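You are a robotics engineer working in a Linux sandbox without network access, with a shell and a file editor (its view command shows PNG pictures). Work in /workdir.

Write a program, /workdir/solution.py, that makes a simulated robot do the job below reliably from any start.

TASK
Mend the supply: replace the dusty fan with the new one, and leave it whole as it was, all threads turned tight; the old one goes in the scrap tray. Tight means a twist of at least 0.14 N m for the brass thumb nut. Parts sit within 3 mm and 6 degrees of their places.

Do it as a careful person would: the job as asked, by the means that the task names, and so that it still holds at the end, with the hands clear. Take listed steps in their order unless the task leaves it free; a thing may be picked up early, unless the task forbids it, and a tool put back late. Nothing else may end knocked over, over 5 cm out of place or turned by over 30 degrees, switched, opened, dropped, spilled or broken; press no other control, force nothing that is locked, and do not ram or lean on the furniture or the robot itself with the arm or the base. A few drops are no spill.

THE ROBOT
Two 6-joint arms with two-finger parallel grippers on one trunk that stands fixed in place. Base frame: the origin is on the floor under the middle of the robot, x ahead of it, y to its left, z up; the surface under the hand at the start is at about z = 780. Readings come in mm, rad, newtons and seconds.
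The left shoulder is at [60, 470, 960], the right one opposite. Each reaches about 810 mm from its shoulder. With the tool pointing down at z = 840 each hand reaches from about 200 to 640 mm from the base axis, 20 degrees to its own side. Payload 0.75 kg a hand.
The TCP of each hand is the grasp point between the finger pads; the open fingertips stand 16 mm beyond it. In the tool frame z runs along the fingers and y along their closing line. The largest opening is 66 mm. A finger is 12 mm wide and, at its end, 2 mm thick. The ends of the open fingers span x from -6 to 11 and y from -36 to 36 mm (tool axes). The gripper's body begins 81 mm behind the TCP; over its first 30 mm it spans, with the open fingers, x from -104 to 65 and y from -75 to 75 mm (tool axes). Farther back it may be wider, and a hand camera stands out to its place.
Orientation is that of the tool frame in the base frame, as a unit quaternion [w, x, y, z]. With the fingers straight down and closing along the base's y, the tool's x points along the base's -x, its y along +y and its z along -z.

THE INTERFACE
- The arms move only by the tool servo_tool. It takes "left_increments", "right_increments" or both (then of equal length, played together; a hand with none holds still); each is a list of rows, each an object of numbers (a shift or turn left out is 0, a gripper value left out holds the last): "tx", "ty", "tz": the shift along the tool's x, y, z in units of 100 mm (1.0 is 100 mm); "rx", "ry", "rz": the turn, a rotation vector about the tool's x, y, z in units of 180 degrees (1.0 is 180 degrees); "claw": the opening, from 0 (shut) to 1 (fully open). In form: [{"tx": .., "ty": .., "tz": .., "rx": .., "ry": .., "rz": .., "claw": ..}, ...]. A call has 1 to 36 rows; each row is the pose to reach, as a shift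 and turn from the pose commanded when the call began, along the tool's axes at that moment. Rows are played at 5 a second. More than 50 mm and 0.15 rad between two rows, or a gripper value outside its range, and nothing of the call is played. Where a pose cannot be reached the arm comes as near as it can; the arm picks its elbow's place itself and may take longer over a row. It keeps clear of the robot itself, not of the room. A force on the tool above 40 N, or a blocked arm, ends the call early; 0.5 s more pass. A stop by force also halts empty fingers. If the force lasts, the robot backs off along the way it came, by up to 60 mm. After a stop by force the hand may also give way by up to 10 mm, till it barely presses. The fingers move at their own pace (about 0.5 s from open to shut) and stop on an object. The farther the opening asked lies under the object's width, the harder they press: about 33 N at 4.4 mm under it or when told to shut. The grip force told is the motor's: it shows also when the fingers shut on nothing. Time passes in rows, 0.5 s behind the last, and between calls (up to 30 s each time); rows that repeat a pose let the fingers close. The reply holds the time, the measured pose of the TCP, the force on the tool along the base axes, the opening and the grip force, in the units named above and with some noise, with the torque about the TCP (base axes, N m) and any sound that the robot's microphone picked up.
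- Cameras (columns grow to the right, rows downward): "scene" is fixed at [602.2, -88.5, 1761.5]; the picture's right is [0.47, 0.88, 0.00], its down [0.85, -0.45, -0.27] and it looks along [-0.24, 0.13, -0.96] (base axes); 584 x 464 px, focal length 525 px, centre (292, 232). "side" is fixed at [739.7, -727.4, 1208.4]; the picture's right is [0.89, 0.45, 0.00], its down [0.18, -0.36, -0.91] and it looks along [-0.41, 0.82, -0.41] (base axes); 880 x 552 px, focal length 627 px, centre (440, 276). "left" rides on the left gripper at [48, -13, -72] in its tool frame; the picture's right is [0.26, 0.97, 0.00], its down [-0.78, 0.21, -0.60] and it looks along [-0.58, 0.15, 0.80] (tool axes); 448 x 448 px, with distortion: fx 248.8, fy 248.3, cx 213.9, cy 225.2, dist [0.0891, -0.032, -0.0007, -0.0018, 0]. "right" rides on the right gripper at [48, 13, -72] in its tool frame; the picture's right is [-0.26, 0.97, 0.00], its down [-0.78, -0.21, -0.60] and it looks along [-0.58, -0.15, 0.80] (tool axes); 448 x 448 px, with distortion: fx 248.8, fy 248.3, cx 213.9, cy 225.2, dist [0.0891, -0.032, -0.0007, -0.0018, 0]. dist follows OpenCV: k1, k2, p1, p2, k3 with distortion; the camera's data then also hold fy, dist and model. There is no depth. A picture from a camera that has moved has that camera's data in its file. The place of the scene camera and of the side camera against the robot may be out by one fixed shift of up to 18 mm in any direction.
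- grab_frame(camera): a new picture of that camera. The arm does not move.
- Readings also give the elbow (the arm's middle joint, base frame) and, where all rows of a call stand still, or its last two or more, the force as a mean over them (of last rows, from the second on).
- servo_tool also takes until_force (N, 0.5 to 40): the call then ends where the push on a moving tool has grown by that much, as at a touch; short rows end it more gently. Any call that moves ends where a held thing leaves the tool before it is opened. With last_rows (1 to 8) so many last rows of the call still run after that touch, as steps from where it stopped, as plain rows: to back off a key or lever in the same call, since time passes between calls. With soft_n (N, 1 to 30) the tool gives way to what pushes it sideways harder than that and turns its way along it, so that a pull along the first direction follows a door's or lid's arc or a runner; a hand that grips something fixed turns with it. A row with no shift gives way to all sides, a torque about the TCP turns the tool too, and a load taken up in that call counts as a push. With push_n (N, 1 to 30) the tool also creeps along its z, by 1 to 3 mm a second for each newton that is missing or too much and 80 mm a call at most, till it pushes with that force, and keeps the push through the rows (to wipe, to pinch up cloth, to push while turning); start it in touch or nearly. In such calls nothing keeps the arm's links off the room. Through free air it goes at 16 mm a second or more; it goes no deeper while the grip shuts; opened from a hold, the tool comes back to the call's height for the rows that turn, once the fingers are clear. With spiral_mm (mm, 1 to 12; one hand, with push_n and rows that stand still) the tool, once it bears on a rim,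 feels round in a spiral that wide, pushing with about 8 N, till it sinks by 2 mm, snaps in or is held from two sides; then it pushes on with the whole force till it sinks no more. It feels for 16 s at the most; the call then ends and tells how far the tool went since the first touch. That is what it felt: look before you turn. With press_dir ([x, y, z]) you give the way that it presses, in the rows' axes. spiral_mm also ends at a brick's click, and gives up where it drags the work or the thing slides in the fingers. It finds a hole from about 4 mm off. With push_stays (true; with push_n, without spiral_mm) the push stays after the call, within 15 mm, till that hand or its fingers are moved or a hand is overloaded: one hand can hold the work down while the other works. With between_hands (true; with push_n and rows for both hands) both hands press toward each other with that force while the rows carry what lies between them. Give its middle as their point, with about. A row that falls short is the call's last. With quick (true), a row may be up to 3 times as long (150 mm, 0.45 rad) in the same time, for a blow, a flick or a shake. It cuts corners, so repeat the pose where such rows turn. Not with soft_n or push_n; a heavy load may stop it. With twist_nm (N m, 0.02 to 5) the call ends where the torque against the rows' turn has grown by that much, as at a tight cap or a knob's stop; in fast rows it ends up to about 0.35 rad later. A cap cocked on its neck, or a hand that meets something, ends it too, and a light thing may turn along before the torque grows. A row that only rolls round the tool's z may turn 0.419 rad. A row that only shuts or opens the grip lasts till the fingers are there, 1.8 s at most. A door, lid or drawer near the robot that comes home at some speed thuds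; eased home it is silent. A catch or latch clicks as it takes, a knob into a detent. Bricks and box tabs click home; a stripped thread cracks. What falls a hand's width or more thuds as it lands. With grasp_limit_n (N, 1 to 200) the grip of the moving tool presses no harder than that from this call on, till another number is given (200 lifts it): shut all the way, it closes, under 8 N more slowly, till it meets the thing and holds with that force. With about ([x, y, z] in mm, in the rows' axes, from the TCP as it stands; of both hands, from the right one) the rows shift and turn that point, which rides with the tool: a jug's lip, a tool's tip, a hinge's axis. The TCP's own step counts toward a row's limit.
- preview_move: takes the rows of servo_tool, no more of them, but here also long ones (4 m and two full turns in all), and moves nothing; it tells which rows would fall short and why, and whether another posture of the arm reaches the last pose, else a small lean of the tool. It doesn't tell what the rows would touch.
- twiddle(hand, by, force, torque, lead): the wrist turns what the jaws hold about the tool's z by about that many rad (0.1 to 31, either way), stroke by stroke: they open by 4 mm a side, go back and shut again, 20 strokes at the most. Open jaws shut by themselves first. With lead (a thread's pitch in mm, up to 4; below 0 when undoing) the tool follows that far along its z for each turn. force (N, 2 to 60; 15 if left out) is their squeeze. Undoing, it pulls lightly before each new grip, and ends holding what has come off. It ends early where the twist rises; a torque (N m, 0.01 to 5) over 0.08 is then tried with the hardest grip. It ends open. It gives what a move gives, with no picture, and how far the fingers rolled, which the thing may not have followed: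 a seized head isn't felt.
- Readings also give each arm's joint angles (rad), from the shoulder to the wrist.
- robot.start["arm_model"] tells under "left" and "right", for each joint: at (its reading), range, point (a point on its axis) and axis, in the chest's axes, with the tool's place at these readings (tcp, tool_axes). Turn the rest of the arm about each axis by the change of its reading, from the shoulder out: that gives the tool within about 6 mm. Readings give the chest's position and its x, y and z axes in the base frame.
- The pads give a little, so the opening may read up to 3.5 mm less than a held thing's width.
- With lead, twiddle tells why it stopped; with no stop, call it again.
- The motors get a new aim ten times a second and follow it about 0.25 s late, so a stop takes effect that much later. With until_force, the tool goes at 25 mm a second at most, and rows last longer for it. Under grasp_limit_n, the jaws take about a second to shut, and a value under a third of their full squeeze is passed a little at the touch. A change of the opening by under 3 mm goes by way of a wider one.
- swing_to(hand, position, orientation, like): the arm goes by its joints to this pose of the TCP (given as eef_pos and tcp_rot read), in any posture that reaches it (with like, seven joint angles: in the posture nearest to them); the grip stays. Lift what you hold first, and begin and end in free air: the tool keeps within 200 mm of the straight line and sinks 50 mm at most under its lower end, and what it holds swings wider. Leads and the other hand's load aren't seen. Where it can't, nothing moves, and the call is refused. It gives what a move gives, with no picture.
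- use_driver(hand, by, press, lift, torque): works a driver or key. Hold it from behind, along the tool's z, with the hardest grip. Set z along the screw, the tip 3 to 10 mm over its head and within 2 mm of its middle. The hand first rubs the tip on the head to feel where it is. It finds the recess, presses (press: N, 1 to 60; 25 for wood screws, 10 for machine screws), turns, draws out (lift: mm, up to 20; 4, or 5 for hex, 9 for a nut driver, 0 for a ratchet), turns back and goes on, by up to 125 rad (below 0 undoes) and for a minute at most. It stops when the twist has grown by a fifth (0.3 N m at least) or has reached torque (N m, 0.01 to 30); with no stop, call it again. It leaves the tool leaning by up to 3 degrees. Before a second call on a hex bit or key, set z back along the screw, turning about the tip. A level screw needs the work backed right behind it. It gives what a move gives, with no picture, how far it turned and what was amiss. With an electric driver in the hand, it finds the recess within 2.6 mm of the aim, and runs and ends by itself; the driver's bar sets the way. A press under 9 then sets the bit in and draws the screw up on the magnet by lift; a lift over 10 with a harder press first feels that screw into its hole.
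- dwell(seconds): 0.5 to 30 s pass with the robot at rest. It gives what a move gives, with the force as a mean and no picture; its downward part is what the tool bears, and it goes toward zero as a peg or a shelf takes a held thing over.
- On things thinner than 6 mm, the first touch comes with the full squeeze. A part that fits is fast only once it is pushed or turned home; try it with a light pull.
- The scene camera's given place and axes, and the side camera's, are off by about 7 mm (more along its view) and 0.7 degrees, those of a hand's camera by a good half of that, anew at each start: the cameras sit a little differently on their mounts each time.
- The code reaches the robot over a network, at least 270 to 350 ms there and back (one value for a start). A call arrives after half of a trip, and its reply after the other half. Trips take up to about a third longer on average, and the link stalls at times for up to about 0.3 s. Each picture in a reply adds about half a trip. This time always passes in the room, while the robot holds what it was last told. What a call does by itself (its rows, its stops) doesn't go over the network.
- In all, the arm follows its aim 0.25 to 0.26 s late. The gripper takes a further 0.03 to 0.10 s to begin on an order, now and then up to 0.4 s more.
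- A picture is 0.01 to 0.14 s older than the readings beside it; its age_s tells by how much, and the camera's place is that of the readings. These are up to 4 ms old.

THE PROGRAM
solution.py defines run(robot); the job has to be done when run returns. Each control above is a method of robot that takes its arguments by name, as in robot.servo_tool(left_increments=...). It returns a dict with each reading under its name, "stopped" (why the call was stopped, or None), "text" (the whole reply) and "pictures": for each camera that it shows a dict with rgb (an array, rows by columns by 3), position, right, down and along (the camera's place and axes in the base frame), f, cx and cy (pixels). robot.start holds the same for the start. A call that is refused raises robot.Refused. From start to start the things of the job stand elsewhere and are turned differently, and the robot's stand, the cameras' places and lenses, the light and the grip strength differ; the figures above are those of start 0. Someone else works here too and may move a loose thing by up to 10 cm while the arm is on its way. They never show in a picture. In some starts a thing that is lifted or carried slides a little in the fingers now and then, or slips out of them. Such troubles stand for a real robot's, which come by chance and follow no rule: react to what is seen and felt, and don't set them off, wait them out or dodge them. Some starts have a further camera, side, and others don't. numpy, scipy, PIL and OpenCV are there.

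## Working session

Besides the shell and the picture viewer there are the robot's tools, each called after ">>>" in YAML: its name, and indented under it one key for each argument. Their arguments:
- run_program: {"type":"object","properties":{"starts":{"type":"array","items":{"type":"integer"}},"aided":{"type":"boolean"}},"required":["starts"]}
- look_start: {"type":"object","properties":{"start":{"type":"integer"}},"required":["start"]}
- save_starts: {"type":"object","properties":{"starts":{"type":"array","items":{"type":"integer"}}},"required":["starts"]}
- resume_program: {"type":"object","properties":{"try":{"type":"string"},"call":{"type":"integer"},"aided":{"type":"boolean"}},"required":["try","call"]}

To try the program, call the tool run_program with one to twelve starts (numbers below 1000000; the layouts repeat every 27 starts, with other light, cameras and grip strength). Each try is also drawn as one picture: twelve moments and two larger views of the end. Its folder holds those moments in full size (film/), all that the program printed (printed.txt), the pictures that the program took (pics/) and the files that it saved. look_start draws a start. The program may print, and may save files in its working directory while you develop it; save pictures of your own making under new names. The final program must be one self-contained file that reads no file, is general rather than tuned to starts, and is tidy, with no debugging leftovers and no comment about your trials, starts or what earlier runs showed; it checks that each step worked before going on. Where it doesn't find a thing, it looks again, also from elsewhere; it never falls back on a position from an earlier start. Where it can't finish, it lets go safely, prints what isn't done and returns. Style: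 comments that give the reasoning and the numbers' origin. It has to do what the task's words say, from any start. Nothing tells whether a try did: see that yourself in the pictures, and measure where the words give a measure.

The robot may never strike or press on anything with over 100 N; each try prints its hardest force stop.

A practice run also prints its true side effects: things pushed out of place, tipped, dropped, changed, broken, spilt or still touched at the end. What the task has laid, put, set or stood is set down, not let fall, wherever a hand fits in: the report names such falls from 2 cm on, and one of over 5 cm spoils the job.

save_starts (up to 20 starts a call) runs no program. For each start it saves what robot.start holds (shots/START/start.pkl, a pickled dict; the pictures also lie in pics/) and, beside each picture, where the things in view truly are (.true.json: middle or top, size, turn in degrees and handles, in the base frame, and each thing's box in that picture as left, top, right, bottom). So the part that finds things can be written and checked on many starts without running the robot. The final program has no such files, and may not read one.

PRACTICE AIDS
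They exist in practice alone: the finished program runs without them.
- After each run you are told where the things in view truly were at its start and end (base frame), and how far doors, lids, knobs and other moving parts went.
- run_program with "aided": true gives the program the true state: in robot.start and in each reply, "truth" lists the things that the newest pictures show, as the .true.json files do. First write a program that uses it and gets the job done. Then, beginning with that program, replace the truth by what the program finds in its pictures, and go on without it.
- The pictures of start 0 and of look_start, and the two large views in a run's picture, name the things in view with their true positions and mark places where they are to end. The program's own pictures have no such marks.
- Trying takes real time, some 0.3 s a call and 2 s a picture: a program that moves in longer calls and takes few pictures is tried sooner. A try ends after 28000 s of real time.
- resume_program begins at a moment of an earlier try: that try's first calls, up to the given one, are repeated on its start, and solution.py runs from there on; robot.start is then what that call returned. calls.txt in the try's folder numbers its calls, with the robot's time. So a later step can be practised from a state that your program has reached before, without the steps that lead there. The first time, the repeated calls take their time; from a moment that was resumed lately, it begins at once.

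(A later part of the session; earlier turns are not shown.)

View /workdir/runs/030_start169/film.png

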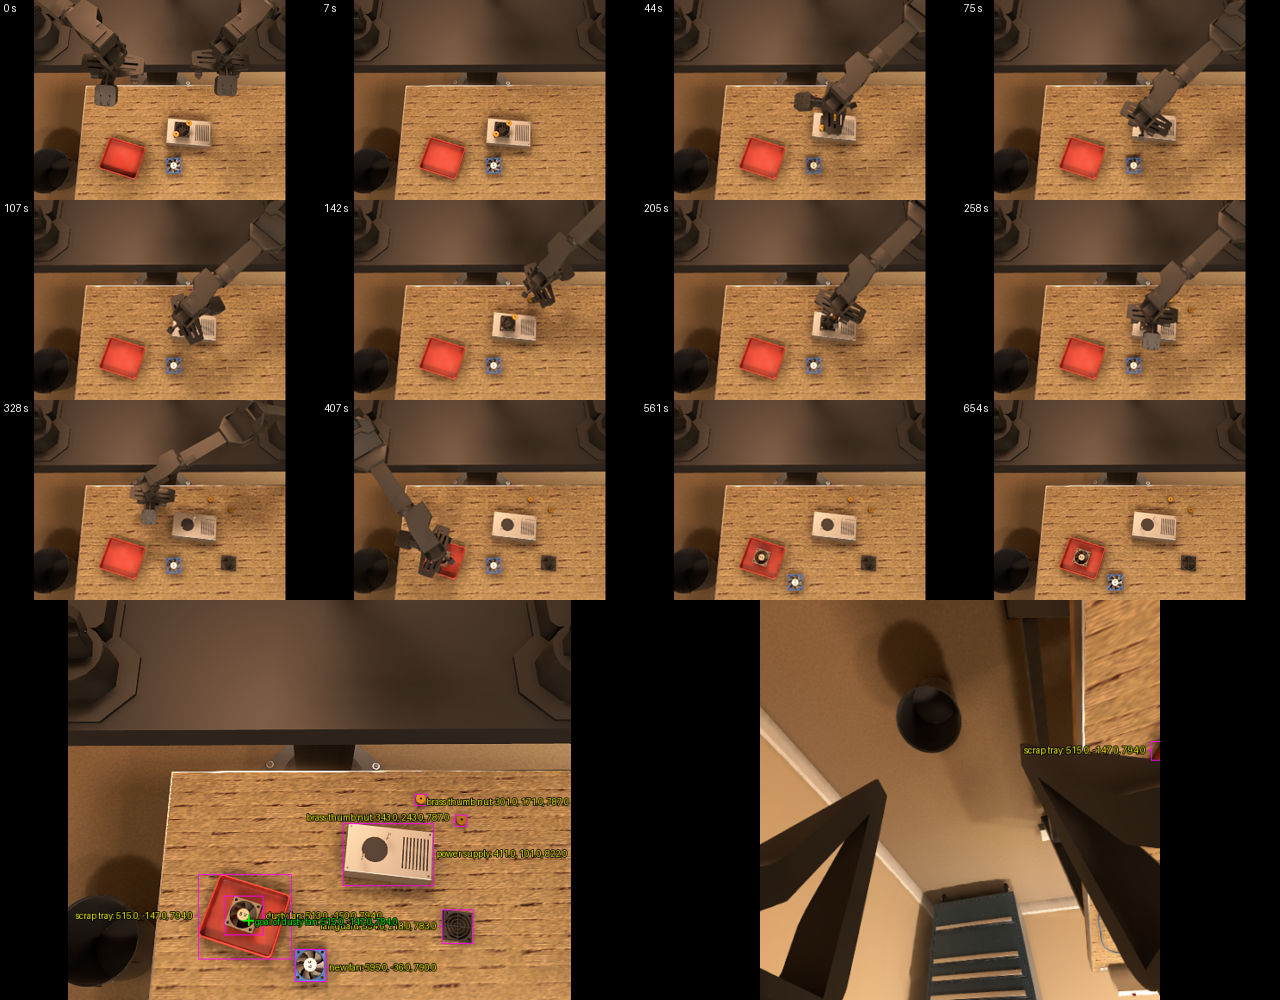

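```bash
cd /workdir
cat src/j_job.py
```

```text
# ---------------------------------------------------------------------------------------------
# The job
# ---------------------------------------------------------------------------------------------

STROKE = 2.8            # a stroke rolls the wrist from minus to plus this, of its 3.05 rad
PITCH = 0.7             # of the M4 studs
NUT_GRIP = 20.0         # the TCP over a nut's underside; the fingertips then clear the guard by 5 mm
LIGHT_GRIP = 17.0       # this opening asked on a nut presses with some 15 N, and lets it centre itself
TIGHT = 0.22            # N m: the 0.14 that is asked, and 0.08 for the wrist's friction in the reading
ATTEMPTS = 7            # for each step


class Job(Hands):
    def __init__(self, robot):
        super().__init__(robot)
        self.worker = None      # the arm that works at the supply
        self.tight = set()      # the studs whose nuts have been tightened
        self.stroke = STROKE

    # --- getting ready

    def survey(self):
        """Clears the scene camera's view, finds the things in it, and then the supply from close by."""
        for arm in self.arms:
            arm.calibrate(View(self.robot.start["pictures"][arm.side]))
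            self.rise(arm)
            arm.swing(arm.chain.inverse(self.rest_pose(arm), arm.chain.facing(self.rest_pose(arm))))
        bench, supply = self.bench, self.supply
        bench.bare = bare_table(self.scene())
        for thing, name, finder in ((supply, "supply", supply_in_scene), (bench.tray, TRAY.name, tray_in_scene),
                                    (bench.new_fan, NEW_FAN.name, new_fan_in_scene)):
            thing.place = next(self.sightings(finder), None)
            if thing.place is None:
                raise Unseen(name)
        sighted = supply.place
        self.choose_worker()
        self.visit_supply(self.worker, FULL_GAP)
        self.choose_worker()
        # The scene camera is out by 40 mm at most, and by the same for all things.
        if norm((supply.place - sighted)[:2, 3]) < 45:
            bench.offset[:2] = (supply.place - sighted)[:2, 3]
        for part in bench.loose():
            part.place = shift(*bench.offset) @ part.place
        supply.home = supply.place

    def choose_worker(self):
        self.worker = max(self.arms, key=lambda arm: min(self.slack_at(arm, stud) for stud in (0, 1)))

    def slack_at(self, arm, stud):
        """The arm's slack with its hand upright over a stud, as high as it has to lift a nut there."""
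        return arm.chain.slack(arm.as_read(self.supply.at(STUDS[stud], 58)))

    def studs(self):
        """The stud that is farther from the worker, and the nearer one."""
        return sorted((0, 1), key=lambda stud: self.slack_at(self.worker, stud))

    def slide(self, goal):
        """Slides the supply to a place.  The jaws take the fan and the guard across the supply's width,
        so that it can neither tip over its long side nor swivel.  They may lean a little for reach."""
        arm = self.worker
        self.visit_supply(arm, FULL_GAP)

        def cost(G):
            ends = [place @ shift(*SEAT) @ G for place in (self.supply.place, goal)]
            short = LEAST_SLACK + 4 - min(arm.chain.slack(arm.as_read(T)) for T in ends)
            return 2 * max(short, 0) + tilt_of(G @ DOWN) + 100 * (max(abs(roll_at(arm, T)) for T in ends) > STROKE)
        grasps = [shift(0, 0, FAN_HEIGHT - 4) @ grasp(GUARD, yaw, lean) for yaw in (0, np.pi) for lean in (0, 6, -6)]
        G = min(grasps, key=cost)
        self.travel(arm, backed_off(self.seat(0) @ G, 55))
        self.see_supply(arm, 20)
        self.close_in(arm, GUARD, lambda: self.seat(0) @ G, lambda: self.see_supply(arm))
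        arm.set_gap(0)
        # Aiming 2 mm high keeps the arm's weight off the supply.  The drag holds the soft arm back by
        # up to 20 mm, so a second move aims beyond the goal by what the first fell short.
        grip, beyond = inv(self.supply.place) @ arm.tool, np.zeros(2)
        for _ in range(2):
            arm.move(shift(*beyond, 2) @ goal @ grip, step=3, free=False)
            beyond = np.clip((goal @ grip - arm.tool)[:2, 3], -20, 20)
        arm.relax()
        arm.tap(4)
        reached = arm.tool @ inv(grip)
        self.supply.place = flat(*reached[:2, 3], goal[2, 3], yaw_of(reached))
        arm.let_go(FULL_GAP)
        arm.raise_by(40, step=8)
        self.see_supply(arm, 20)

    def draw_near(self):
        """Brings the supply so near that the hand can stand upright over both nuts, with 8 mm to
        spare for the drift that the work brings."""
        for _ in range(3):
            far = self.studs()[0]
            short = LEAST_SLACK + 6 - self.slack_at(self.worker, far)
            if short > 0:
                way = (self.worker.chain.shoulder - apply(self.supply.place, STUDS[far])) * [1, 1, 0]
                self.slide(shift(*unit(way) * (short + 8)) @ self.supply.place)

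    def out_of_place(self):
        """The supply may end 50 mm and 30 degrees from where it stood; half of that is kept in hand."""
        d = difference(self.supply.place, self.supply.home)
        return norm(d[:2]) > 25 or np.degrees(abs(d[5])) > 15

    def push_back(self):
        """Slides the supply back to within 12 mm of where it stood, which is easier to reach."""
        way = (self.supply.place - self.supply.home)[:3, 3]
        self.slide(shift(*unit(way) * min(norm(way), 12)) @ self.supply.home)
        if self.out_of_place():
            raise Trouble("the supply does not go back to its place")

    # --- nuts

    @property
    def stroke_rise(self):
        return PITCH * self.stroke / np.pi

    def over_stud(self, stud, z):
        """The tool upright over a stud, turned as it is now."""
        return self.worker.in_line(self.supply.at(STUDS[stud], z)) @ DOWN

    def grip_height(self, stud):
        return min(self.supply.nuts[stud], NUT_FREE) + NUT_GRIP

    def centre_on_nut(self, stud):
        """Jaws that shut off the nut's axis push the supply aside by as much, and wobble it as they turn."""
        arm = self.worker
        self.align(arm, lambda: self.see_supply(arm), lambda: self.over_stud(stud, self.grip_height(stud)), 1.3, 2.0)

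    def round_nut(self, stud, roll):
        """Brings the open jaws down round a nut on its stud, with the wrist at this roll."""
        arm = self.worker
        self.travel(arm, self.over_stud(stud, 90))
        arm.roll_to(roll, arm.resting, NUT.opening)
        self.see_supply(arm, 20)
        arm.move(self.over_stud(stud, self.grip_height(stud) + 24), step=10)
        self.see_supply(arm)
        arm.move(self.over_stud(stud, self.grip_height(stud) + 2), step=7)
        self.centre_on_nut(stud)

    def new_grip(self, stud, roll):
        """Opens the jaws round a nut and turns them back for the next stroke."""
        arm = self.worker
        if (inv(self.supply.place) @ arm.tool)[2, 3] - TIP < NUT_SEATED + 2.5:      # the tips would sweep the guard
            arm.let_go(NUT.opening)
            arm.tap(-4)
        arm.roll_to(roll, arm.resting, NUT.opening)
        self.centre_on_nut(stud)

    def nut_height(self, stud):
        """How high a nut stands over the lid by a new picture, to 1.2 mm; None if it is not on this stud."""
        arm = self.worker
        view = self.see_supply(arm)
        guess = self.supply.place @ shift(*STUDS[stud][:2], min(self.supply.nuts.get(stud, NUT_FREE), NUT_FREE))
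        T = self.fit_part(arm, view, Part(NUT), guess, 4)
        seen = None if T is None else (inv(self.supply.place) @ arm.camera @ T)[:3, 3] - STUDS[stud]
        return seen[2] if T is not None and norm(seen[:2]) < 2.5 else None

    def take_off_nut(self, stud):
        """The thread holds for 4 mm, or seven strokes.  From then on each stroke ends with a light pull."""
        arm, nuts = self.worker, self.supply.nuts
        self.draw_near()
        self.round_nut(stud, self.stroke)
        for _ in range(12):
            # Only breaking the nut loose and lifting it need the hard grip.
            seated, free = nuts[stud] == NUT_SEATED, nuts[stud] + self.stroke_rise > NUT_FREE + 0.2
            arm.roll_to(-self.stroke, arm.resting, 0 if seated or free else LIGHT_GRIP)
            nuts[stud] += self.stroke_rise
            if free and self.nut_comes_off(stud):
                return self.lay_aside(arm, arm)
            self.new_grip(stud, self.stroke)
        raise Trouble("a nut does not come off")

    def comes_away(self):
        """Tries the held nut with a pull of 9 mm.  It is free if it gains 3.5 mm on the lid, over twice
        the picture's error; else the supply has come along, and is set down again."""
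        arm = self.worker
        start, height = arm.read, self.held_on_lid()[2, 3]
        arm.raise_by(9, step=2.5, free=False)
        if self.held_on_lid()[2, 3] > height + 3.5:
            return True
        arm.tap(arm.read[2, 3] - start[2, 3])
        return False

    def nut_comes_off(self, stud):
        """Ends holding the nut, or with the jaws open round it."""
        arm = self.worker
        self.see_supply(arm)
        arm.grip(self.bench.nuts[stud], self.supply.place @ shift(*STUDS[stud][:2], NUT_FREE))
        height = self.supply.nuts.pop(stud)
        if self.comes_away():
            return True
        self.supply.nuts[stud] = height
        arm.let_go(NUT.opening)
        return False

    def nut_has_caught(self, stud):
        """A held nut's height shows to 1.5 mm, and one that rests on the stud's tip is 4 mm higher."""
        x, y, z = self.held_on_lid()[:3, 3] - STUDS[stud]
        return (z < NUT_FREE + 1.3 and np.hypot(x, y) < 2.5) or not self.comes_away()

    def start_nut(self, stud):
        """Sets the held nut on a stud and gives it its first stroke."""
        arm = self.worker
        for _ in range(3):
            self.travel(arm, self.over_stud(stud, 90))
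            arm.roll_to(-self.stroke, arm.resting, None)
            self.thread_on(STUDS[stud], lambda z: arm.in_line(self.supply.at(STUDS[stud], z)))
            arm.roll_to(self.stroke, arm.bearing(0.002), None)
            if self.nut_has_caught(stud):
                return
        raise Trouble("a nut does not catch on its thread")

    def put_on_nut(self, stud):
        """Starts a nut on its stud, sees that it stays there, and runs it down till it is a stroke or
        less from the guard."""
        arm, nut, nuts = self.worker, self.bench.nuts[stud], self.supply.nuts
        self.draw_near()
        self.make_ready(nut, STUDS[stud], 0, QUARTERS)
        self.visit_supply(arm)
        self.start_nut(stud)
        arm.held, nuts[stud] = None, NUT_FREE - self.stroke_rise
        self.new_grip(stud, -self.stroke)
        if self.nut_height(stud) is None:
            del nuts[stud]
            return self.recover(arm, nut, self.supply.at(STUDS[stud], NUT_FREE))
        while nuts[stud] > NUT_SEATED + self.stroke_rise + 0.1:
            # With this lead the shoulder creeps down about as fast as the nut does.
            arm.roll_to(self.stroke, arm.bearing(-0.011), LIGHT_GRIP)
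            nuts[stud] -= self.stroke_rise
            self.new_grip(stud, -self.stroke)

    def tighten(self, stud):
        """Turns a nut till it meets the guard, backs off, and comes up to the torque slowly.

        The wrist's friction alone can pass for 0.06 N m, so the guard is felt for with 0.12.  That
        the twist rises at the same place twice shows that it is the nut's.  It grows by 0.29 N m for
        each rad, so backing off by 0.9 rad takes it all out, and the stop's delay adds little in
        steps of 0.05 rad.  A picture then has to show the nut down on the guard."""
        arm = self.worker
        self.draw_near()
        self.round_nut(stud, -self.stroke)
        for _ in range(10):
            if arm.twist(self.stroke - arm.roll, 0.17, 0.12):
                self.new_grip(stud, 0.0)
                arm.roll_to(-0.9, arm.resting, 0)
                if arm.twist(1.75, 0.05, TIGHT) and arm.roll > -0.25:
                    break
            self.new_grip(stud, -self.stroke)
        else:
            raise Trouble("a nut does not get tight")
        arm.let_go(NUT.opening)
        height = self.nut_height(stud)
        if height is not None and height > NUT_SEATED + 2.2:
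            self.supply.nuts[stud] = min(height, NUT_FREE) - 1
            self.take_off_nut(stud)
            raise Trouble("a nut binds before it meets the guard")
        self.supply.nuts[stud] = NUT_SEATED
        self.tight.add(stud)

    # --- fans and guard

    def held_on_lid(self):
        """Looks, and gives the held part's pose in the lid's frame."""
        arm = self.worker
        if not any(self.see_held(arm, self.see_supply(arm)) for _ in range(2)):
            raise Trouble(f"the {arm.held.kind.name} has shifted in the jaws")
        return inv(self.supply.place) @ arm.tool @ arm.hold

    def seat(self, z):
        return self.supply.place @ shift(SEAT[0], SEAT[1], z)

    def along_studs(self, end):
        """Moves the held part to a height over the lid, with a look every 15 mm or less, so that
        the studs stay in line with its holes.  Gives the height that it has then."""
        arm = self.worker
        height = (arm.tool @ arm.hold - self.seat(0))[2, 3]
        for z in np.linspace(height, end, int(abs(end - height) / 15) + 2)[1:]:
            arm.move(self.seat(z) @ inv(arm.hold), step=3, free=False)
            height = self.held_on_lid()[2, 3]
        return height

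    def lower_on(self):
        """Lowers the held part down the studs, the last 4 mm by touch; gives how far it stays over its seat."""
        floor = self.supply.height
        self.worker.touch_down(self.along_studs(floor + 4) - floor + 3)
        return self.held_on_lid()[2, 3] - floor

    def leave_on(self):
        """Lets go of the part on the studs, and draws the fingers up clear of it."""
        self.supply.parts.append(self.worker.held.kind)
        self.worker.let_go(FULL_GAP)
        self.worker.raise_by(28, step=8)

    def lift_off(self):
        """Lifts the held part clear of the studs.  If the supply comes along, it is put back."""
        name = self.worker.held.kind.name
        if self.along_studs(STUD_HEIGHT + 8) < STUD_HEIGHT + 1:
            self.lower_on()
            self.leave_on()
            raise Trouble(f"the {name} sticks on the studs")

    def take_off(self, part):
        """Lifts the topmost part off the studs.  On the way it notes how the old fan's label reads."""
        arm, floor = self.worker, self.supply.height - part.kind.height
        self.visit_supply(arm, FULL_GAP)
        G = min((grasp(part.kind, yaw) for yaw in ACROSS), key=lambda G: abs(roll_at(arm, self.seat(floor) @ G)))
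        self.close_in(arm, part.kind, lambda: self.seat(floor) @ G, lambda: self.see_supply(arm))
        arm.grip(part, self.seat(floor))
        self.supply.parts.pop()
        view = arm.picture()
        self.see_held(arm, view)
        if part.kind is OLD_FAN and self.label is None:
            self.label = label_print(view, arm.mount @ arm.hold)
        self.lift_off()

    def take_off_guard(self):
        self.take_off(self.bench.guard)
        self.lay_aside(self.worker, self.worker, ACROSS)

    def scrap_old_fan(self):
        """Into the tray, by way of the table and with the other hand if need be.  At 40 degrees of
        lean the gripper's body comes down to the table."""
        bench, fan = self.bench, self.bench.old_fan
        arm = self.worker
        if OLD_FAN in self.supply.parts:
            self.take_off(fan)
        for _ in range(5):
            taker = max(self.arms, key=lambda a: a.chain.slack(bench.tray.place @ DOWN))
            if fan.place is not None:
                def plan(arms):
                    takes = list(bench.takes(fan, fan.place, arms, 40))
                    return bench.into_tray(takes) or bench.onto_table(fan, fan.place, takes, taker)
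                arm = self.fetch(fan, plan).arm
            if self.lay_in_tray(arm):
                return
            self.lay_aside(arm, taker)
        raise Trouble("the old fan cannot be brought to the tray")

    def lay_in_tray(self, arm):
        """Lays the held fan in the tray, after two looks at that; gives False if this grasp does not
        reach there.  Between the tray's walls the jaws open by no more than 4.5 mm a side."""
        for look in (True, True, False):
            route = self.bench.into_tray([Route(arm, inv(arm.hold), None, 0)])
            if route is None:
                return False
            if look:
                self.find(arm, self.bench.tray, shift(0, 0, 95) @ route.goal @ route.grasp)
        self.set_down(arm, route.goal, 59)
        return True

    def make_ready(self, part, point, most_lean, quarters):
        """Gets a part into the worker's hand, upright; out of its reach, by way of the table."""
        bench = self.bench

        def plan(arms):
            direct = bench.takes(part, part.place, set(arms) & {self.worker}, most_lean, quarters)
            others = bench.takes(part, part.place, arms, 40)
            return (bench.onto_supply(part, direct, point)
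                    or bench.onto_table(part, part.place, others, self.worker, quarters))
        for _ in range(5):
            route = self.fetch(part, plan)
            if route.goal[2, 3] > TABLE_Z + LID_HEIGHT:
                return
            self.lay_aside(route.arm, self.worker, quarters)
        raise Trouble(f"the {part.kind.name} cannot be brought to the supply")

    def thread_on(self, point, place):
        """Gets the studs' tips into the held part; place(z) is its pose in line with them.

        The tips are round and find the holes from about 1 mm off, so the part is aligned to half of
        that, 3 mm over them, and tapped down.  It is on if the picture shows it clearly under the
        tips and not beside them.  After two misses the aim goes round a ring of 1 mm."""
        arm = self.worker
        holes = np.zeros((1, 3)) if arm.held.kind.round else STUDS - SEAT
        self.travel(arm, place(STUD_HEIGHT + 22) @ inv(arm.hold))
        self.held_on_lid()
        arm.move(place(STUD_HEIGHT + 6) @ inv(arm.hold), step=7)
        for offset in [(0, 0, 0)] * 2 + [(np.cos(a), np.sin(a), 0) for a in np.arange(6) * 2.1 * np.pi / 3]:
            def goal():
                # The shoulder, which does the lowering, also draws the tool in a little.
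                slope = arm.chain.forward(arm.joints)[1][:3, 1]
                over = max((arm.tool @ arm.hold - place(STUD_HEIGHT))[2, 3], 0)
                return shift(*(offset + over * slope / slope[2] * [1, 1, 0])) @ place(STUD_HEIGHT + 3)
            self.align(arm, self.held_on_lid, goal, 0.55, 1.6, 1.0, tries=14)
            for _ in range(2):
                arm.tap(max((arm.tool @ arm.hold - place(NUT_FREE))[2, 3], 4.5))
                miss = apply(self.held_on_lid(), holes) - holes - point
                if miss[:, 2].max() < STUD_HEIGHT - 2:
                    break
            if miss[:, 2].max() < STUD_HEIGHT - 1.3 and np.linalg.norm(miss[:, :2], axis=1).max() < 1.8:
                return
            arm.tap(miss[:, 2].min() - STUD_HEIGHT - 4)
        raise Trouble(f"the {arm.held.kind.name} does not go on the studs")

    def mount(self, part):
        """Puts the new fan or the guard on the studs, and sees that it sits."""
        arm, floor = self.worker, self.supply.height
        self.make_ready(part, SEAT, 8, ACROSS)
        self.travel(arm, self.seat(75) @ inv(arm.hold))
        self.see_held(arm, self.see_supply(arm, 45))
        self.thread_on(SEAT, self.seat)
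        if self.lower_on() > 3:
            self.lift_off()
            raise Trouble(f"the {part.kind.name} jams on the studs")
        self.leave_on()
        if not self.sits(part, floor, self.see_supply(arm)) and not self.sits(part, floor, self.visit_supply(arm)):
            self.take_off(part)
            raise Trouble(f"the {part.kind.name} does not sit in its place")

    def sits(self, part, floor, view):
        """Does the worker's picture show the part on the studs, at this height?  The bounds are the
        holes' play and twice the picture's error."""
        T = self.fit_part(self.worker, view, part, self.seat(floor), 8)
        miss = None if T is None else small(inv(self.seat(floor)) @ self.worker.camera @ T)
        return T is not None and norm(miss[:2]) < 2 and abs(miss[2]) < 3 and np.degrees(norm(miss[3:])) < 5

    # --- the order of the steps, and what to do when one fails

    def to_do(self):
        """What is left to do, in its order: for each step its name, its method and what that takes.
        Both nuts are run down before either is tightened, so that the guard lies flat."""
        if self.supply.home is None:
            return [("find the supply and mend it", self.survey)]
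        bench, parts, nuts = self.bench, self.supply.parts, self.supply.nuts
        far, near = self.studs()
        old = OLD_FAN in parts
        steps = [(part.place[2, 3] > TABLE_Z + 20, f"pick up the fallen {part.kind.name}", self.pick_up, part)
                 for part in bench.loose()]
        steps += [(old and far in nuts, "take off the far nut", self.take_off_nut, far),
                  (old and near in nuts, "take off the near nut", self.take_off_nut, near),
                  (old and GUARD in parts, "take off the guard", self.take_off_guard),
                  (not bench.in_tray(bench.old_fan), "scrap the old fan", self.scrap_old_fan),
                  (NEW_FAN not in parts, "mount the new fan", self.mount, bench.new_fan),
                  (old or GUARD not in parts, "mount the guard", self.mount, bench.guard),
                  (old or near not in nuts, "put on the near nut", self.put_on_nut, near),
                  (old or far not in nuts, "put on the far nut", self.put_on_nut, far),
                  (far not in self.tight, "tighten the far nut", self.tighten, far),
                  (near not in self.tight, "tighten the near nut", self.tighten, near),
                  (self.out_of_place(), "put the supply back in its place", self.push_back)]
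        return [step[1:] for step in steps if step[0]]

    def clear_hands(self):
        """After a failed step: both hands end empty and up, and every part's place is known."""
        for arm in self.arms:
            try:
                if arm.held:
                    self.put_away(arm)
            except Slipped:
                part, last = arm.held, arm.tool @ arm.hold
                arm.let_go(FULL_GAP)
                self.recover(arm, part, last)
            if arm.gap < NUT.opening - 3:
                arm.let_go(NUT.opening)
            self.rise(arm)

    def put_away(self, arm):
        """Lays the held part on the table; a nut that is on a stud stays there."""
        arm.set_gap(0)
        if arm.held.kind.round:
            stud = self.bench.nuts.index(arm.held)
            seen = (inv(self.supply.place) @ arm.tool @ arm.hold)[:3, 3]
            if norm(seen - STUDS[stud] - (0, 0, NUT_FREE)) < 4 and self.nut_has_caught(stud):
                self.supply.nuts[stud] = NUT_FREE
                return arm.let_go(NUT.opening)
        arm.raise_by(max(TRAVEL - arm.tool[2, 3], 0), step=5, free=False)
        self.lay_aside(arm, self.worker)

    def recover(self, arm, part, last):
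        """Finds where a part has come to lie that was lost at this pose: back in its place if that
        was over the studs, or on the table, or else somewhere on the supply."""
        if norm((last - self.seat(0))[:2, 3]) < 45:
            view = self.visit_supply(self.worker, FULL_GAP)
            if not part.kind.round and self.sits(part, self.supply.height, view):
                return self.supply.parts.append(part.kind)
            if part.kind.round and self.nut_height(self.bench.nuts.index(part)) is not None:
                self.supply.nuts[self.bench.nuts.index(part)] = NUT_FREE
                return
        part.place = flat(*last[:2, 3], TABLE_Z, yaw_of(last))
        try:
            self.find(arm, part, flat(*last[:2, 3], TRAVEL + 10, yaw_of(arm.in_line(last))) @ DOWN)
        except Unseen:
            self.find_on_supply(part)

    def find_on_supply(self, part):
        """Looks from four sides for a part that rests on the topmost one, on the studs or on the lid."""
        arm, last = self.worker, part.place
        perches = self.seat(self.supply.height), self.seat(STUD_HEIGHT), self.supply.place @ shift(-25, 0, 0)
        for yaw in QUARTERS:
            self.travel(arm, self.supply.at((12, 0), 110, yaw), FULL_GAP)
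            for perch in perches:
                part.place = perch
                with contextlib.suppress(Unseen):
                    return self.see_part(arm, part, (65,))
        part.place = last
        raise Unseen(part.kind.name)

    def pick_up(self, part):
        """Takes a fallen part off the supply and lays it on the table."""
        # A stud may stand in a finger's way: a nut can be taken in any turn, the others off their middle.
        ways = (np.radians(np.arange(0, 360, 30)), (0,)) if part.kind.round else (QUARTERS, (0, 8, -8, 14, -14))

        def plan(arms):
            return min(self.bench.takes(part, part.place, arms, 8, *ways), key=lambda route: route.cost, default=None)
        self.lay_aside(self.fetch(part, plan).arm, self.worker)

    def leave(self, arm):
        """Parks an arm.  A part for which no place was found is set down on whatever is under it."""
        if arm.held:
            with contextlib.suppress(Slipped):
                arm.touch_down(arm.tool[2, 3] - TABLE_Z)
            arm.let_go(arm.held.kind.opening)
        self.park(arm)

    def mend(self):
        """Works through the steps till none is left or one has failed too often, and parks the arms."""
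        failures, failed = collections.Counter(), False
        while (failed or self.to_do()) and max(failures.values(), default=0) < ATTEMPTS:
            name = "clear the hands"
            try:
                if failed:
                    self.clear_hands()
                    if self.supply.home is not None:
                        self.visit_supply(self.worker, FULL_GAP)
                    failed = False
                if self.to_do():
                    name, step, *arguments = self.to_do()[0]
                    # A step that has failed takes shorter strokes, and so its looks from other sides.
                    self.stroke = STROKE - 0.4 * (failures[name] % 3)
                    step(*arguments)
            except Trouble as trouble:
                print(f"Trouble at '{name}': {trouble}.")
                failures[name] += 1
                failed = True
        for step, *arguments in [(self.clear_hands,)] + [(self.leave, arm) for arm in self.arms]:
            try:
                step(*arguments)
            except Trouble as trouble:
                print(f"Trouble at the end: {trouble}.")
        left = [step[0] for step in self.to_do()]
        print("Not done: " + ", ".join(left) + "." if left else "The supply is mended.")
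```

```bash
cd /workdir && cat src/i_hands.py src/g_0kin.py
```

```text
# ---------------------------------------------------------------------------------------------
# Finding things, taking them and setting them down
# ---------------------------------------------------------------------------------------------

TRAVEL = TABLE_Z + 140      # a carried part then passes 25 mm over the nuts
LEANING = 130.0             # the reach that a hand of 200 mm gains by leaning 40 degrees


def backed_off(T, distance):
    return T @ shift(0, 0, -distance)


class Hands:
    """Both arms at the bench.  One works at a time, while the other rests before its shoulder."""

    def __init__(self, robot):
        self.robot, latest = robot, dict(robot.start)
        self.arms = [Arm(robot, side, latest) for side in ("left", "right")]
        self.bench = Bench()
        self.supply = self.bench.supply
        self.label = None       # the old fan's print, as it lay on the supply

    # --- moving about

    @staticmethod
    def rest_pose(arm):
        return flat(320, 0.95 * arm.chain.shoulder[1], 1010, 0) @ DOWN

    @staticmethod
    def rise(arm):
        """Up to the height for travel.  After a stop, a swing on the spot makes the leads good again."""
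        if arm.tool[2, 3] < TRAVEL - 8:
            arm.raise_by(TRAVEL - arm.tool[2, 3], step=15)
        if arm.lead_before_stop is not None:
            arm.swing(arm.joints)

    def park(self, arm):
        if norm(difference(self.rest_pose(arm), arm.tool)[:2]) > 40:
            self.rise(arm)
            arm.move(self.rest_pose(arm))

    def travel(self, arm, goal, gap=None):
        """Up, across and down to a pose, with the other arm out of the way."""
        self.park(self.arms[arm is self.arms[0]])
        self.rise(arm)
        arm.move(shift(0, 0, max(TRAVEL - goal[2, 3], 0)) @ goal, gap)
        if goal[2, 3] < TRAVEL - 3:
            arm.move(goal, step=18)

    @staticmethod
    def align(arm, look, goal, side, height, turn=3.0, tries=10):
        """Looks and corrects till the tool, or the part in it, is at goal() within these mm and
        degrees.  The bounds widen with each try, up to twice as much.

        A fine correction tilts the tool, so a miss of over 7 mm or a tilt that has built up takes a
        full move.  Joints that break free overshoot, so a correction aims 15 % short."""
        for attempt in range(tries + 1):
            look()
            carried = arm.hold if arm.held else np.eye(4)
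            target = arm.leaned(goal() @ inv(carried))
            d = difference(target @ carried, arm.tool @ carried)
            miss = max(norm(d[:2]) / side, abs(d[2]) / height, np.degrees(abs(d[5])) / turn)
            if norm(d[:3]) > 7 or np.degrees(norm(d[3:5])) > 2.5 + 0.5 * attempt:
                arm.move(target, step=8)
            elif miss < 1 + (attempt / tries) ** 2:
                return
            else:
                arm.correct(0.85 * d, 0.7 * height)
        raise Trouble(f"the {arm.side} hand does not settle in its place")

    # --- looking

    def scene(self):
        for arm in self.arms:
            self.park(arm)
        return View(self.robot.grab_frame(camera="scene")["pictures"]["scene"])

    def sightings(self, finder):
        """Where a finder sees its thing: from the scene camera, and then from the hands held high."""
        place = finder(self.scene())
        if place is not None:
            yield shift(*self.bench.offset) @ place
        for part_way, arm in itertools.product((0.35, 0.05, 0.65), self.arms):
            self.travel(arm, flat(230, part_way * arm.chain.shoulder[1], 1060, 0) @ DOWN)
            place = finder(arm.picture())
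            if place is not None:
                yield place

    def see_supply(self, arm, doubt=8):
        """Takes the supply's place from a new picture, and gives that picture.  It is light and
        stands loose, so any touch may have moved it.  A fit to anything else scores 0.65 at most."""
        for _ in range(2):
            view = arm.picture()
            fit = self.supply.fit(view, inv(arm.camera) @ self.supply.place, arm.in_front(), doubt)
            if fit.score >= 0.74:
                seat = fit.T @ shift(*SEAT)
                arm.level_by(seat)
                arm.gauge_by(seat, TABLE_Z + LID_HEIGHT)
                self.supply.place = arm.sees(seat, TABLE_Z + LID_HEIGHT) @ shift(*-SEAT)
                return view
        raise Unseen("supply")

    def visit_supply(self, arm, gap=None):
        """Looks at the supply from either side, from where the whole lid is in the picture; failing
        that, wherever else it is sighted."""
        last = self.supply.place
        for place in itertools.chain([last], self.sightings(supply_in_scene)):
            self.supply.place = place
            poses = [self.supply.at((12, 0), 92, yaw) for yaw in ACROSS]
            for T in sorted((T for T in poses if arm.chain.slack(T) > -LEANING), key=lambda T: abs(roll_at(arm, T))):
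                self.travel(arm, T, gap)
                with contextlib.suppress(Unseen):
                    return self.see_supply(arm, 45)
            self.supply.place = last
        raise Unseen("supply")

    def fit_part(self, arm, view, part, place, doubt, turn=15):
        """A part within doubt (mm) and turn (degrees) of this place, in the camera's frame; or None.
        It has to lie level at that height, as far as the readings' errors (16 mm, 9 degrees) tell."""
        sigma = (30, 30, 4, 2, 2, 0.01) if part.kind.round else (30, 30, 6, 2, 2, 10)
        # No thing lies within the outline of another: a fan's hub looks much like a nut.
        others = [(other.place, other.kind.half[0] + 4) for other in self.bench.loose([part, self.bench.tray])]
        if part in self.bench.nuts:
            others += [(self.supply.at(STUDS[stud], NUT_SEATED), NUT_RADIUS + 4) for stud in self.supply.nuts]
        # The dust has nearly the wood's colour, so half of the old fan's outline may not show.
        best, least = None, 0.6 if part.kind is OLD_FAN else 0.72
        # From some sides a nut glints white, so only a wide search insists on its colour.
        may_glint = part.kind.round and doubt < 50
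        hidden = view.mask(arm.in_front())
        for fit in part.kind.fits(view, inv(arm.camera) @ place, hidden, doubt, sigma, turn):
            seen = arm.camera @ fit.T
            if (fit.score >= least and abs(seen[2, 3] - place[2, 3]) < 16 and tilt_of(seen) < 9
                    and (part.kind is TRAY or all(norm((seen - T)[:3, 3]) > far for T, far in others))
                    and (may_glint or part.kind.has_its_colour(view, fit.T, hidden))):
                best, least = fit.T, fit.score
                if least >= 0.8:
                    break
        return best @ self.right_way_round(view, best) if best is not None and part.kind is NEW_FAN else best

    def right_way_round(self, view, T):
        """The quarter turn that makes the new fan's label read as the old one's did.  The seat has
        contacts on one side, so the fan has to go on that way round.  The right turn leads the others
        by 0.25 or more in a clear picture; a blurred one leaves the turn as it was."""
        turns = [flat(0, 0, 0, yaw) for yaw in QUARTERS]
        marks = [likeness(label_print(view, T @ turn), self.label) for turn in turns]
        second, best = np.sort(marks)[-2:]
        return turns[np.argmax(marks)] if best > second + 0.15 else np.eye(4)

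    def see_part(self, arm, part, doubts=(8, 30)):
        """Takes a lying part's place from a new picture.  One that was moved far may have any turn."""
        view = arm.picture()
        for doubt in doubts:
            turn = 15 if doubt < 60 else 180 / max(part.kind.symmetry, 1)
            T = self.fit_part(arm, view, part, part.place, doubt, turn)
            if T is not None:
                # A nut is too small to show its tilt, and it shows its distance only from close by.
                if not part.kind.round:
                    arm.level_by(T)
                if not part.kind.round or norm(T[:3, 3]) < 140:
                    arm.gauge_by(T, part.place[2, 3])
                part.place = arm.sees(T, part.place[2, 3])
                return view
        raise Unseen(part.kind.name)

    def find(self, arm, part, hover):
        """Looks for a part from a pose over its last place.  It may have been moved by 100 mm, or
        have rolled; so failing that, from the scene camera and from two rings round that place."""
        if arm.chain.slack(hover) > -LEANING:
            self.travel(arm, hover, None if arm.held else FULL_GAP)
            with contextlib.suppress(Unseen):
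                return self.see_part(arm, part, (45, 125))
        last, finder = part.place, {NEW_FAN: new_fan_in_scene, TRAY: tray_in_scene}.get(part.kind)
        sighted = self.sightings(finder) if finder else iter(())
        around = [(0, 0)] + [(far, bearing) for far in (70, 150) for bearing in QUARTERS]
        guesses = itertools.chain(((place, 0) for place in itertools.islice(sighted, 1)),
                                  ((shift(*rot((0, 0, b))[:, 0] * far) @ last, b) for far, b in around),
                                  ((place, 0) for place in sighted))
        for place, bearing in guesses:
            above = flat(*place[:2, 3], TRAVEL + 25, bearing) @ DOWN
            looker = arm if arm.held else max(self.arms, key=lambda a: a.chain.slack(above) + 60 * (a is arm))
            if looker.chain.slack(above) > -LEANING:
                self.travel(looker, above, None if looker.held else FULL_GAP)
                part.place = place
                with contextlib.suppress(Unseen):
                    return self.see_part(looker, part, (100,))
                part.place = last
        raise Unseen(part.kind.name)

    @staticmethod
    def see_held(arm, view):
        """Measures how the part sits in the jaws; gives whether it shows.  The pads leave it free
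        to slide along them and to pivot about their closing line."""
        kind = HELD_NUT if arm.held.kind.round else arm.held.kind
        sigma = (3, 0.5, 1.5, 0.7, 3, 0.01) if kind.round else (3, 3, 3, 3, 3, 2)
        hidden, best = view.mask(arm.fingers()), None
        for pivot, z, x in itertools.product(np.radians([0, 10, -10]), (0, 4, -4), (0, 4, -4, 8, -8)):
            slid = shift(x, 0, z) @ shift(*PADS) @ pose(rot((0, pivot, 0))) @ shift(*-PADS)
            guess = arm.mount @ slid @ arm.hold
            fit = kind.refined(view, guess, hidden, sigma, guess)
            # Another pose has to fit clearly better to be believed.
            best = fit if best is None or fit.score > best.score + 0.05 else best
            if best.score >= 0.8:
                break
        if best.score >= 0.65:
            arm.hold = inv(arm.mount) @ best.T
        return best.score >= 0.65

    # --- carrying

    def fetch(self, part, plan):
        """Takes a lying part by the route that plan(arms) gives once the part has been seen.

        It is seen from 115 mm, where the picture takes in any likely error, and then from 65 mm.
        Each look may change the best route.  If that is to the other arm, it stays with that one:
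        the arms see a place some mm apart, and would else send each other to and fro."""
        arms = self.arms
        route = plan(arms)
        for _ in range(3):
            arm = route.arm if route else max(arms, key=lambda a: a.chain.slack(part.place @ DOWN))
            self.find(arm, part, backed_off(part.place @ (route.grasp if route else grasp(part.kind, 0)), 115))
            route = plan(arms)
            if route and route.arm is arm:
                self.travel(arm, backed_off(part.place @ route.grasp, 65), FULL_GAP)
                self.see_part(arm, part, (20, 125))
                route = plan(arms)
            if route and route.arm is arm:
                break
            route = route or plan(self.arms)
            arms = [route.arm] if route else self.arms
        else:
            raise Trouble(f"no hand can get at the {part.kind.name}")
        G = route.grasp
        if norm(difference(backed_off(part.place @ G, 65), arm.tool) / [20, 20, 20, 0.3, 0.3, 0.3]) > 1:
            self.travel(arm, backed_off(part.place @ G, 65))
            self.see_part(arm, part)
        self.close_in(arm, part.kind, lambda: part.place @ G, lambda: self.see_part(arm, part))
        arm.grip(part, part.place)
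        arm.raise_by(45, step=8)
        part.place = None
        return route

    def close_in(self, arm, kind, goal, look):
        """Lowers the open jaws round a part till the tool is at goal().  The look between the two
        stages comes while the fingertips are still over the part's top."""
        arm.move(backed_off(goal(), 28), kind.opening, step=12)
        look()
        arm.move(backed_off(goal(), 4), step=7)
        self.align(arm, look, goal, 1.2 if kind.round else 1.8, 1.5)

    def set_down(self, arm, goal, gap):
        """Lowers the held part on to a level place till it is borne, lets go, and sees that it lies there."""
        part = arm.held
        self.travel(arm, shift(0, 0, 45) @ goal @ inv(arm.hold))
        self.see_held(arm, arm.picture())
        arm.move(shift(0, 0, 7) @ goal @ inv(arm.hold), step=6, free=False)
        # The readings' error in height differs by up to 4 mm from place to place.
        borne_at = arm.touch_down((arm.tool @ arm.hold - goal)[2, 3] + 10) - 10
        if abs(borne_at) > 8:
            self.bench.keep_off(goal)
            raise Trouble(f"the {part.kind.name} is not borne at the height of its place")
        lying = arm.tool @ arm.hold
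        part.place = flat(*lying[:2, 3], goal[2, 3], yaw_of(lying))
        arm.let_go(gap)
        arm.raise_by(40, step=10)
        self.see_part(arm, part)

    def lay_aside(self, arm, taker, quarters=QUARTERS):
        """Lays the held part on the table for the arm called taker, which will take it in one of these turns."""
        part = arm.held
        route = self.bench.onto_table(part, arm.tool @ arm.hold, [Route(arm, inv(arm.hold), None, 0)], taker, quarters)
        if route is None:
            raise Trouble(f"there is no free place for the {part.kind.name}")
        self.set_down(arm, route.goal, part.kind.opening)

# ---------------------------------------------------------------------------------------------
# The arm's kinematics
# ---------------------------------------------------------------------------------------------

class Chain:
    """Forward and inverse kinematics of one arm, from the model that the robot gives.

    The six joints are the waist, the shoulder, the elbow, the forearm's roll, the wrist's pitch and
    the hand's roll; the model's seventh has no axis."""

    def __init__(self, model, chest):
        self.used = [i for i, axis in enumerate(model["axis"]) if norm(axis) > 0.5]
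        self.at = np.array(model["at"])[self.used]
        self.range = np.array(model["range"])[self.used]
        self.points = apply(chest, np.array(model["point"])[self.used])
        self.axes = unit(np.array(model["axis"])[self.used] @ chest[:3, :3].T)
        u, _, vt = np.linalg.svd(np.array(model["tool_axes"]).T)
        self.tool = chest @ pose(u @ vt, model["tcp"])
        self.shoulder = self.points[1]
        self.span = norm(self.points[2] - self.points[1]) + norm(self.points[4] - self.points[2])
        upper, fore = self.points[2] - self.points[1], self.points[4] - self.points[2]
        self.straight = self.at[2] - np.arccos(unit(upper) @ unit(fore))    # the elbow's reading then
        self.hand_length = norm(self.tool[:3, 3] - self.points[4])

    def forward(self, q):
        """The tool's pose and the Jacobian (shift and turn in base axes for each joint)."""
        T, points, axes = np.eye(4), [], []
        for angle, point, axis in zip(q - self.at, self.points, self.axes):
            points.append(apply(T, point))
            axes.append(T[:3, :3] @ axis)
            R = rot(axis * angle)
            T = T @ pose(R, point - R @ point)
        T = T @ self.tool
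        return T, np.hstack([np.cross(axes, T[:3, 3] - points), axes]).T

    def inverse(self, T, q):
        """The joint angles next to q that give the pose T (whatever their ranges), or None."""
        q = np.array(q, float)
        for _ in range(40):
            now, jacobian = self.forward(q)
            error = difference(T, now)
            if norm(error[:3]) < 0.005 and norm(error[3:]) < 2e-5:
                return q
            step = np.linalg.lstsq(jacobian, error, rcond=None)[0]
            q += step * min(1, 0.3 / np.abs(step).max())        # a longer step may end in another posture
        return None

    def facing(self, T):
        """Joint angles to start from for the pose T: the waist and the hand are turned towards it."""
        def bearing(v):
            return np.arctan2(v[1], v[0])
        q = self.at.copy()
        turn = wrap(bearing(self.wrist(T) - self.shoulder) - bearing(self.wrist(self.tool) - self.shoulder))
        q[0] += turn * self.axes[0, 2]
        q[5] += wrap(yaw_of(T) - yaw_of(self.tool) - turn) * self.axes[5, 2]
        return q

    def wrist(self, T):
        return T[:3, 3] - self.hand_length * T[:3, 2]

    def slack(self, T):
        """By how many mm the arm could still stretch with the tool at T."""
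        return self.span - norm(self.wrist(T) - self.shoulder)
```

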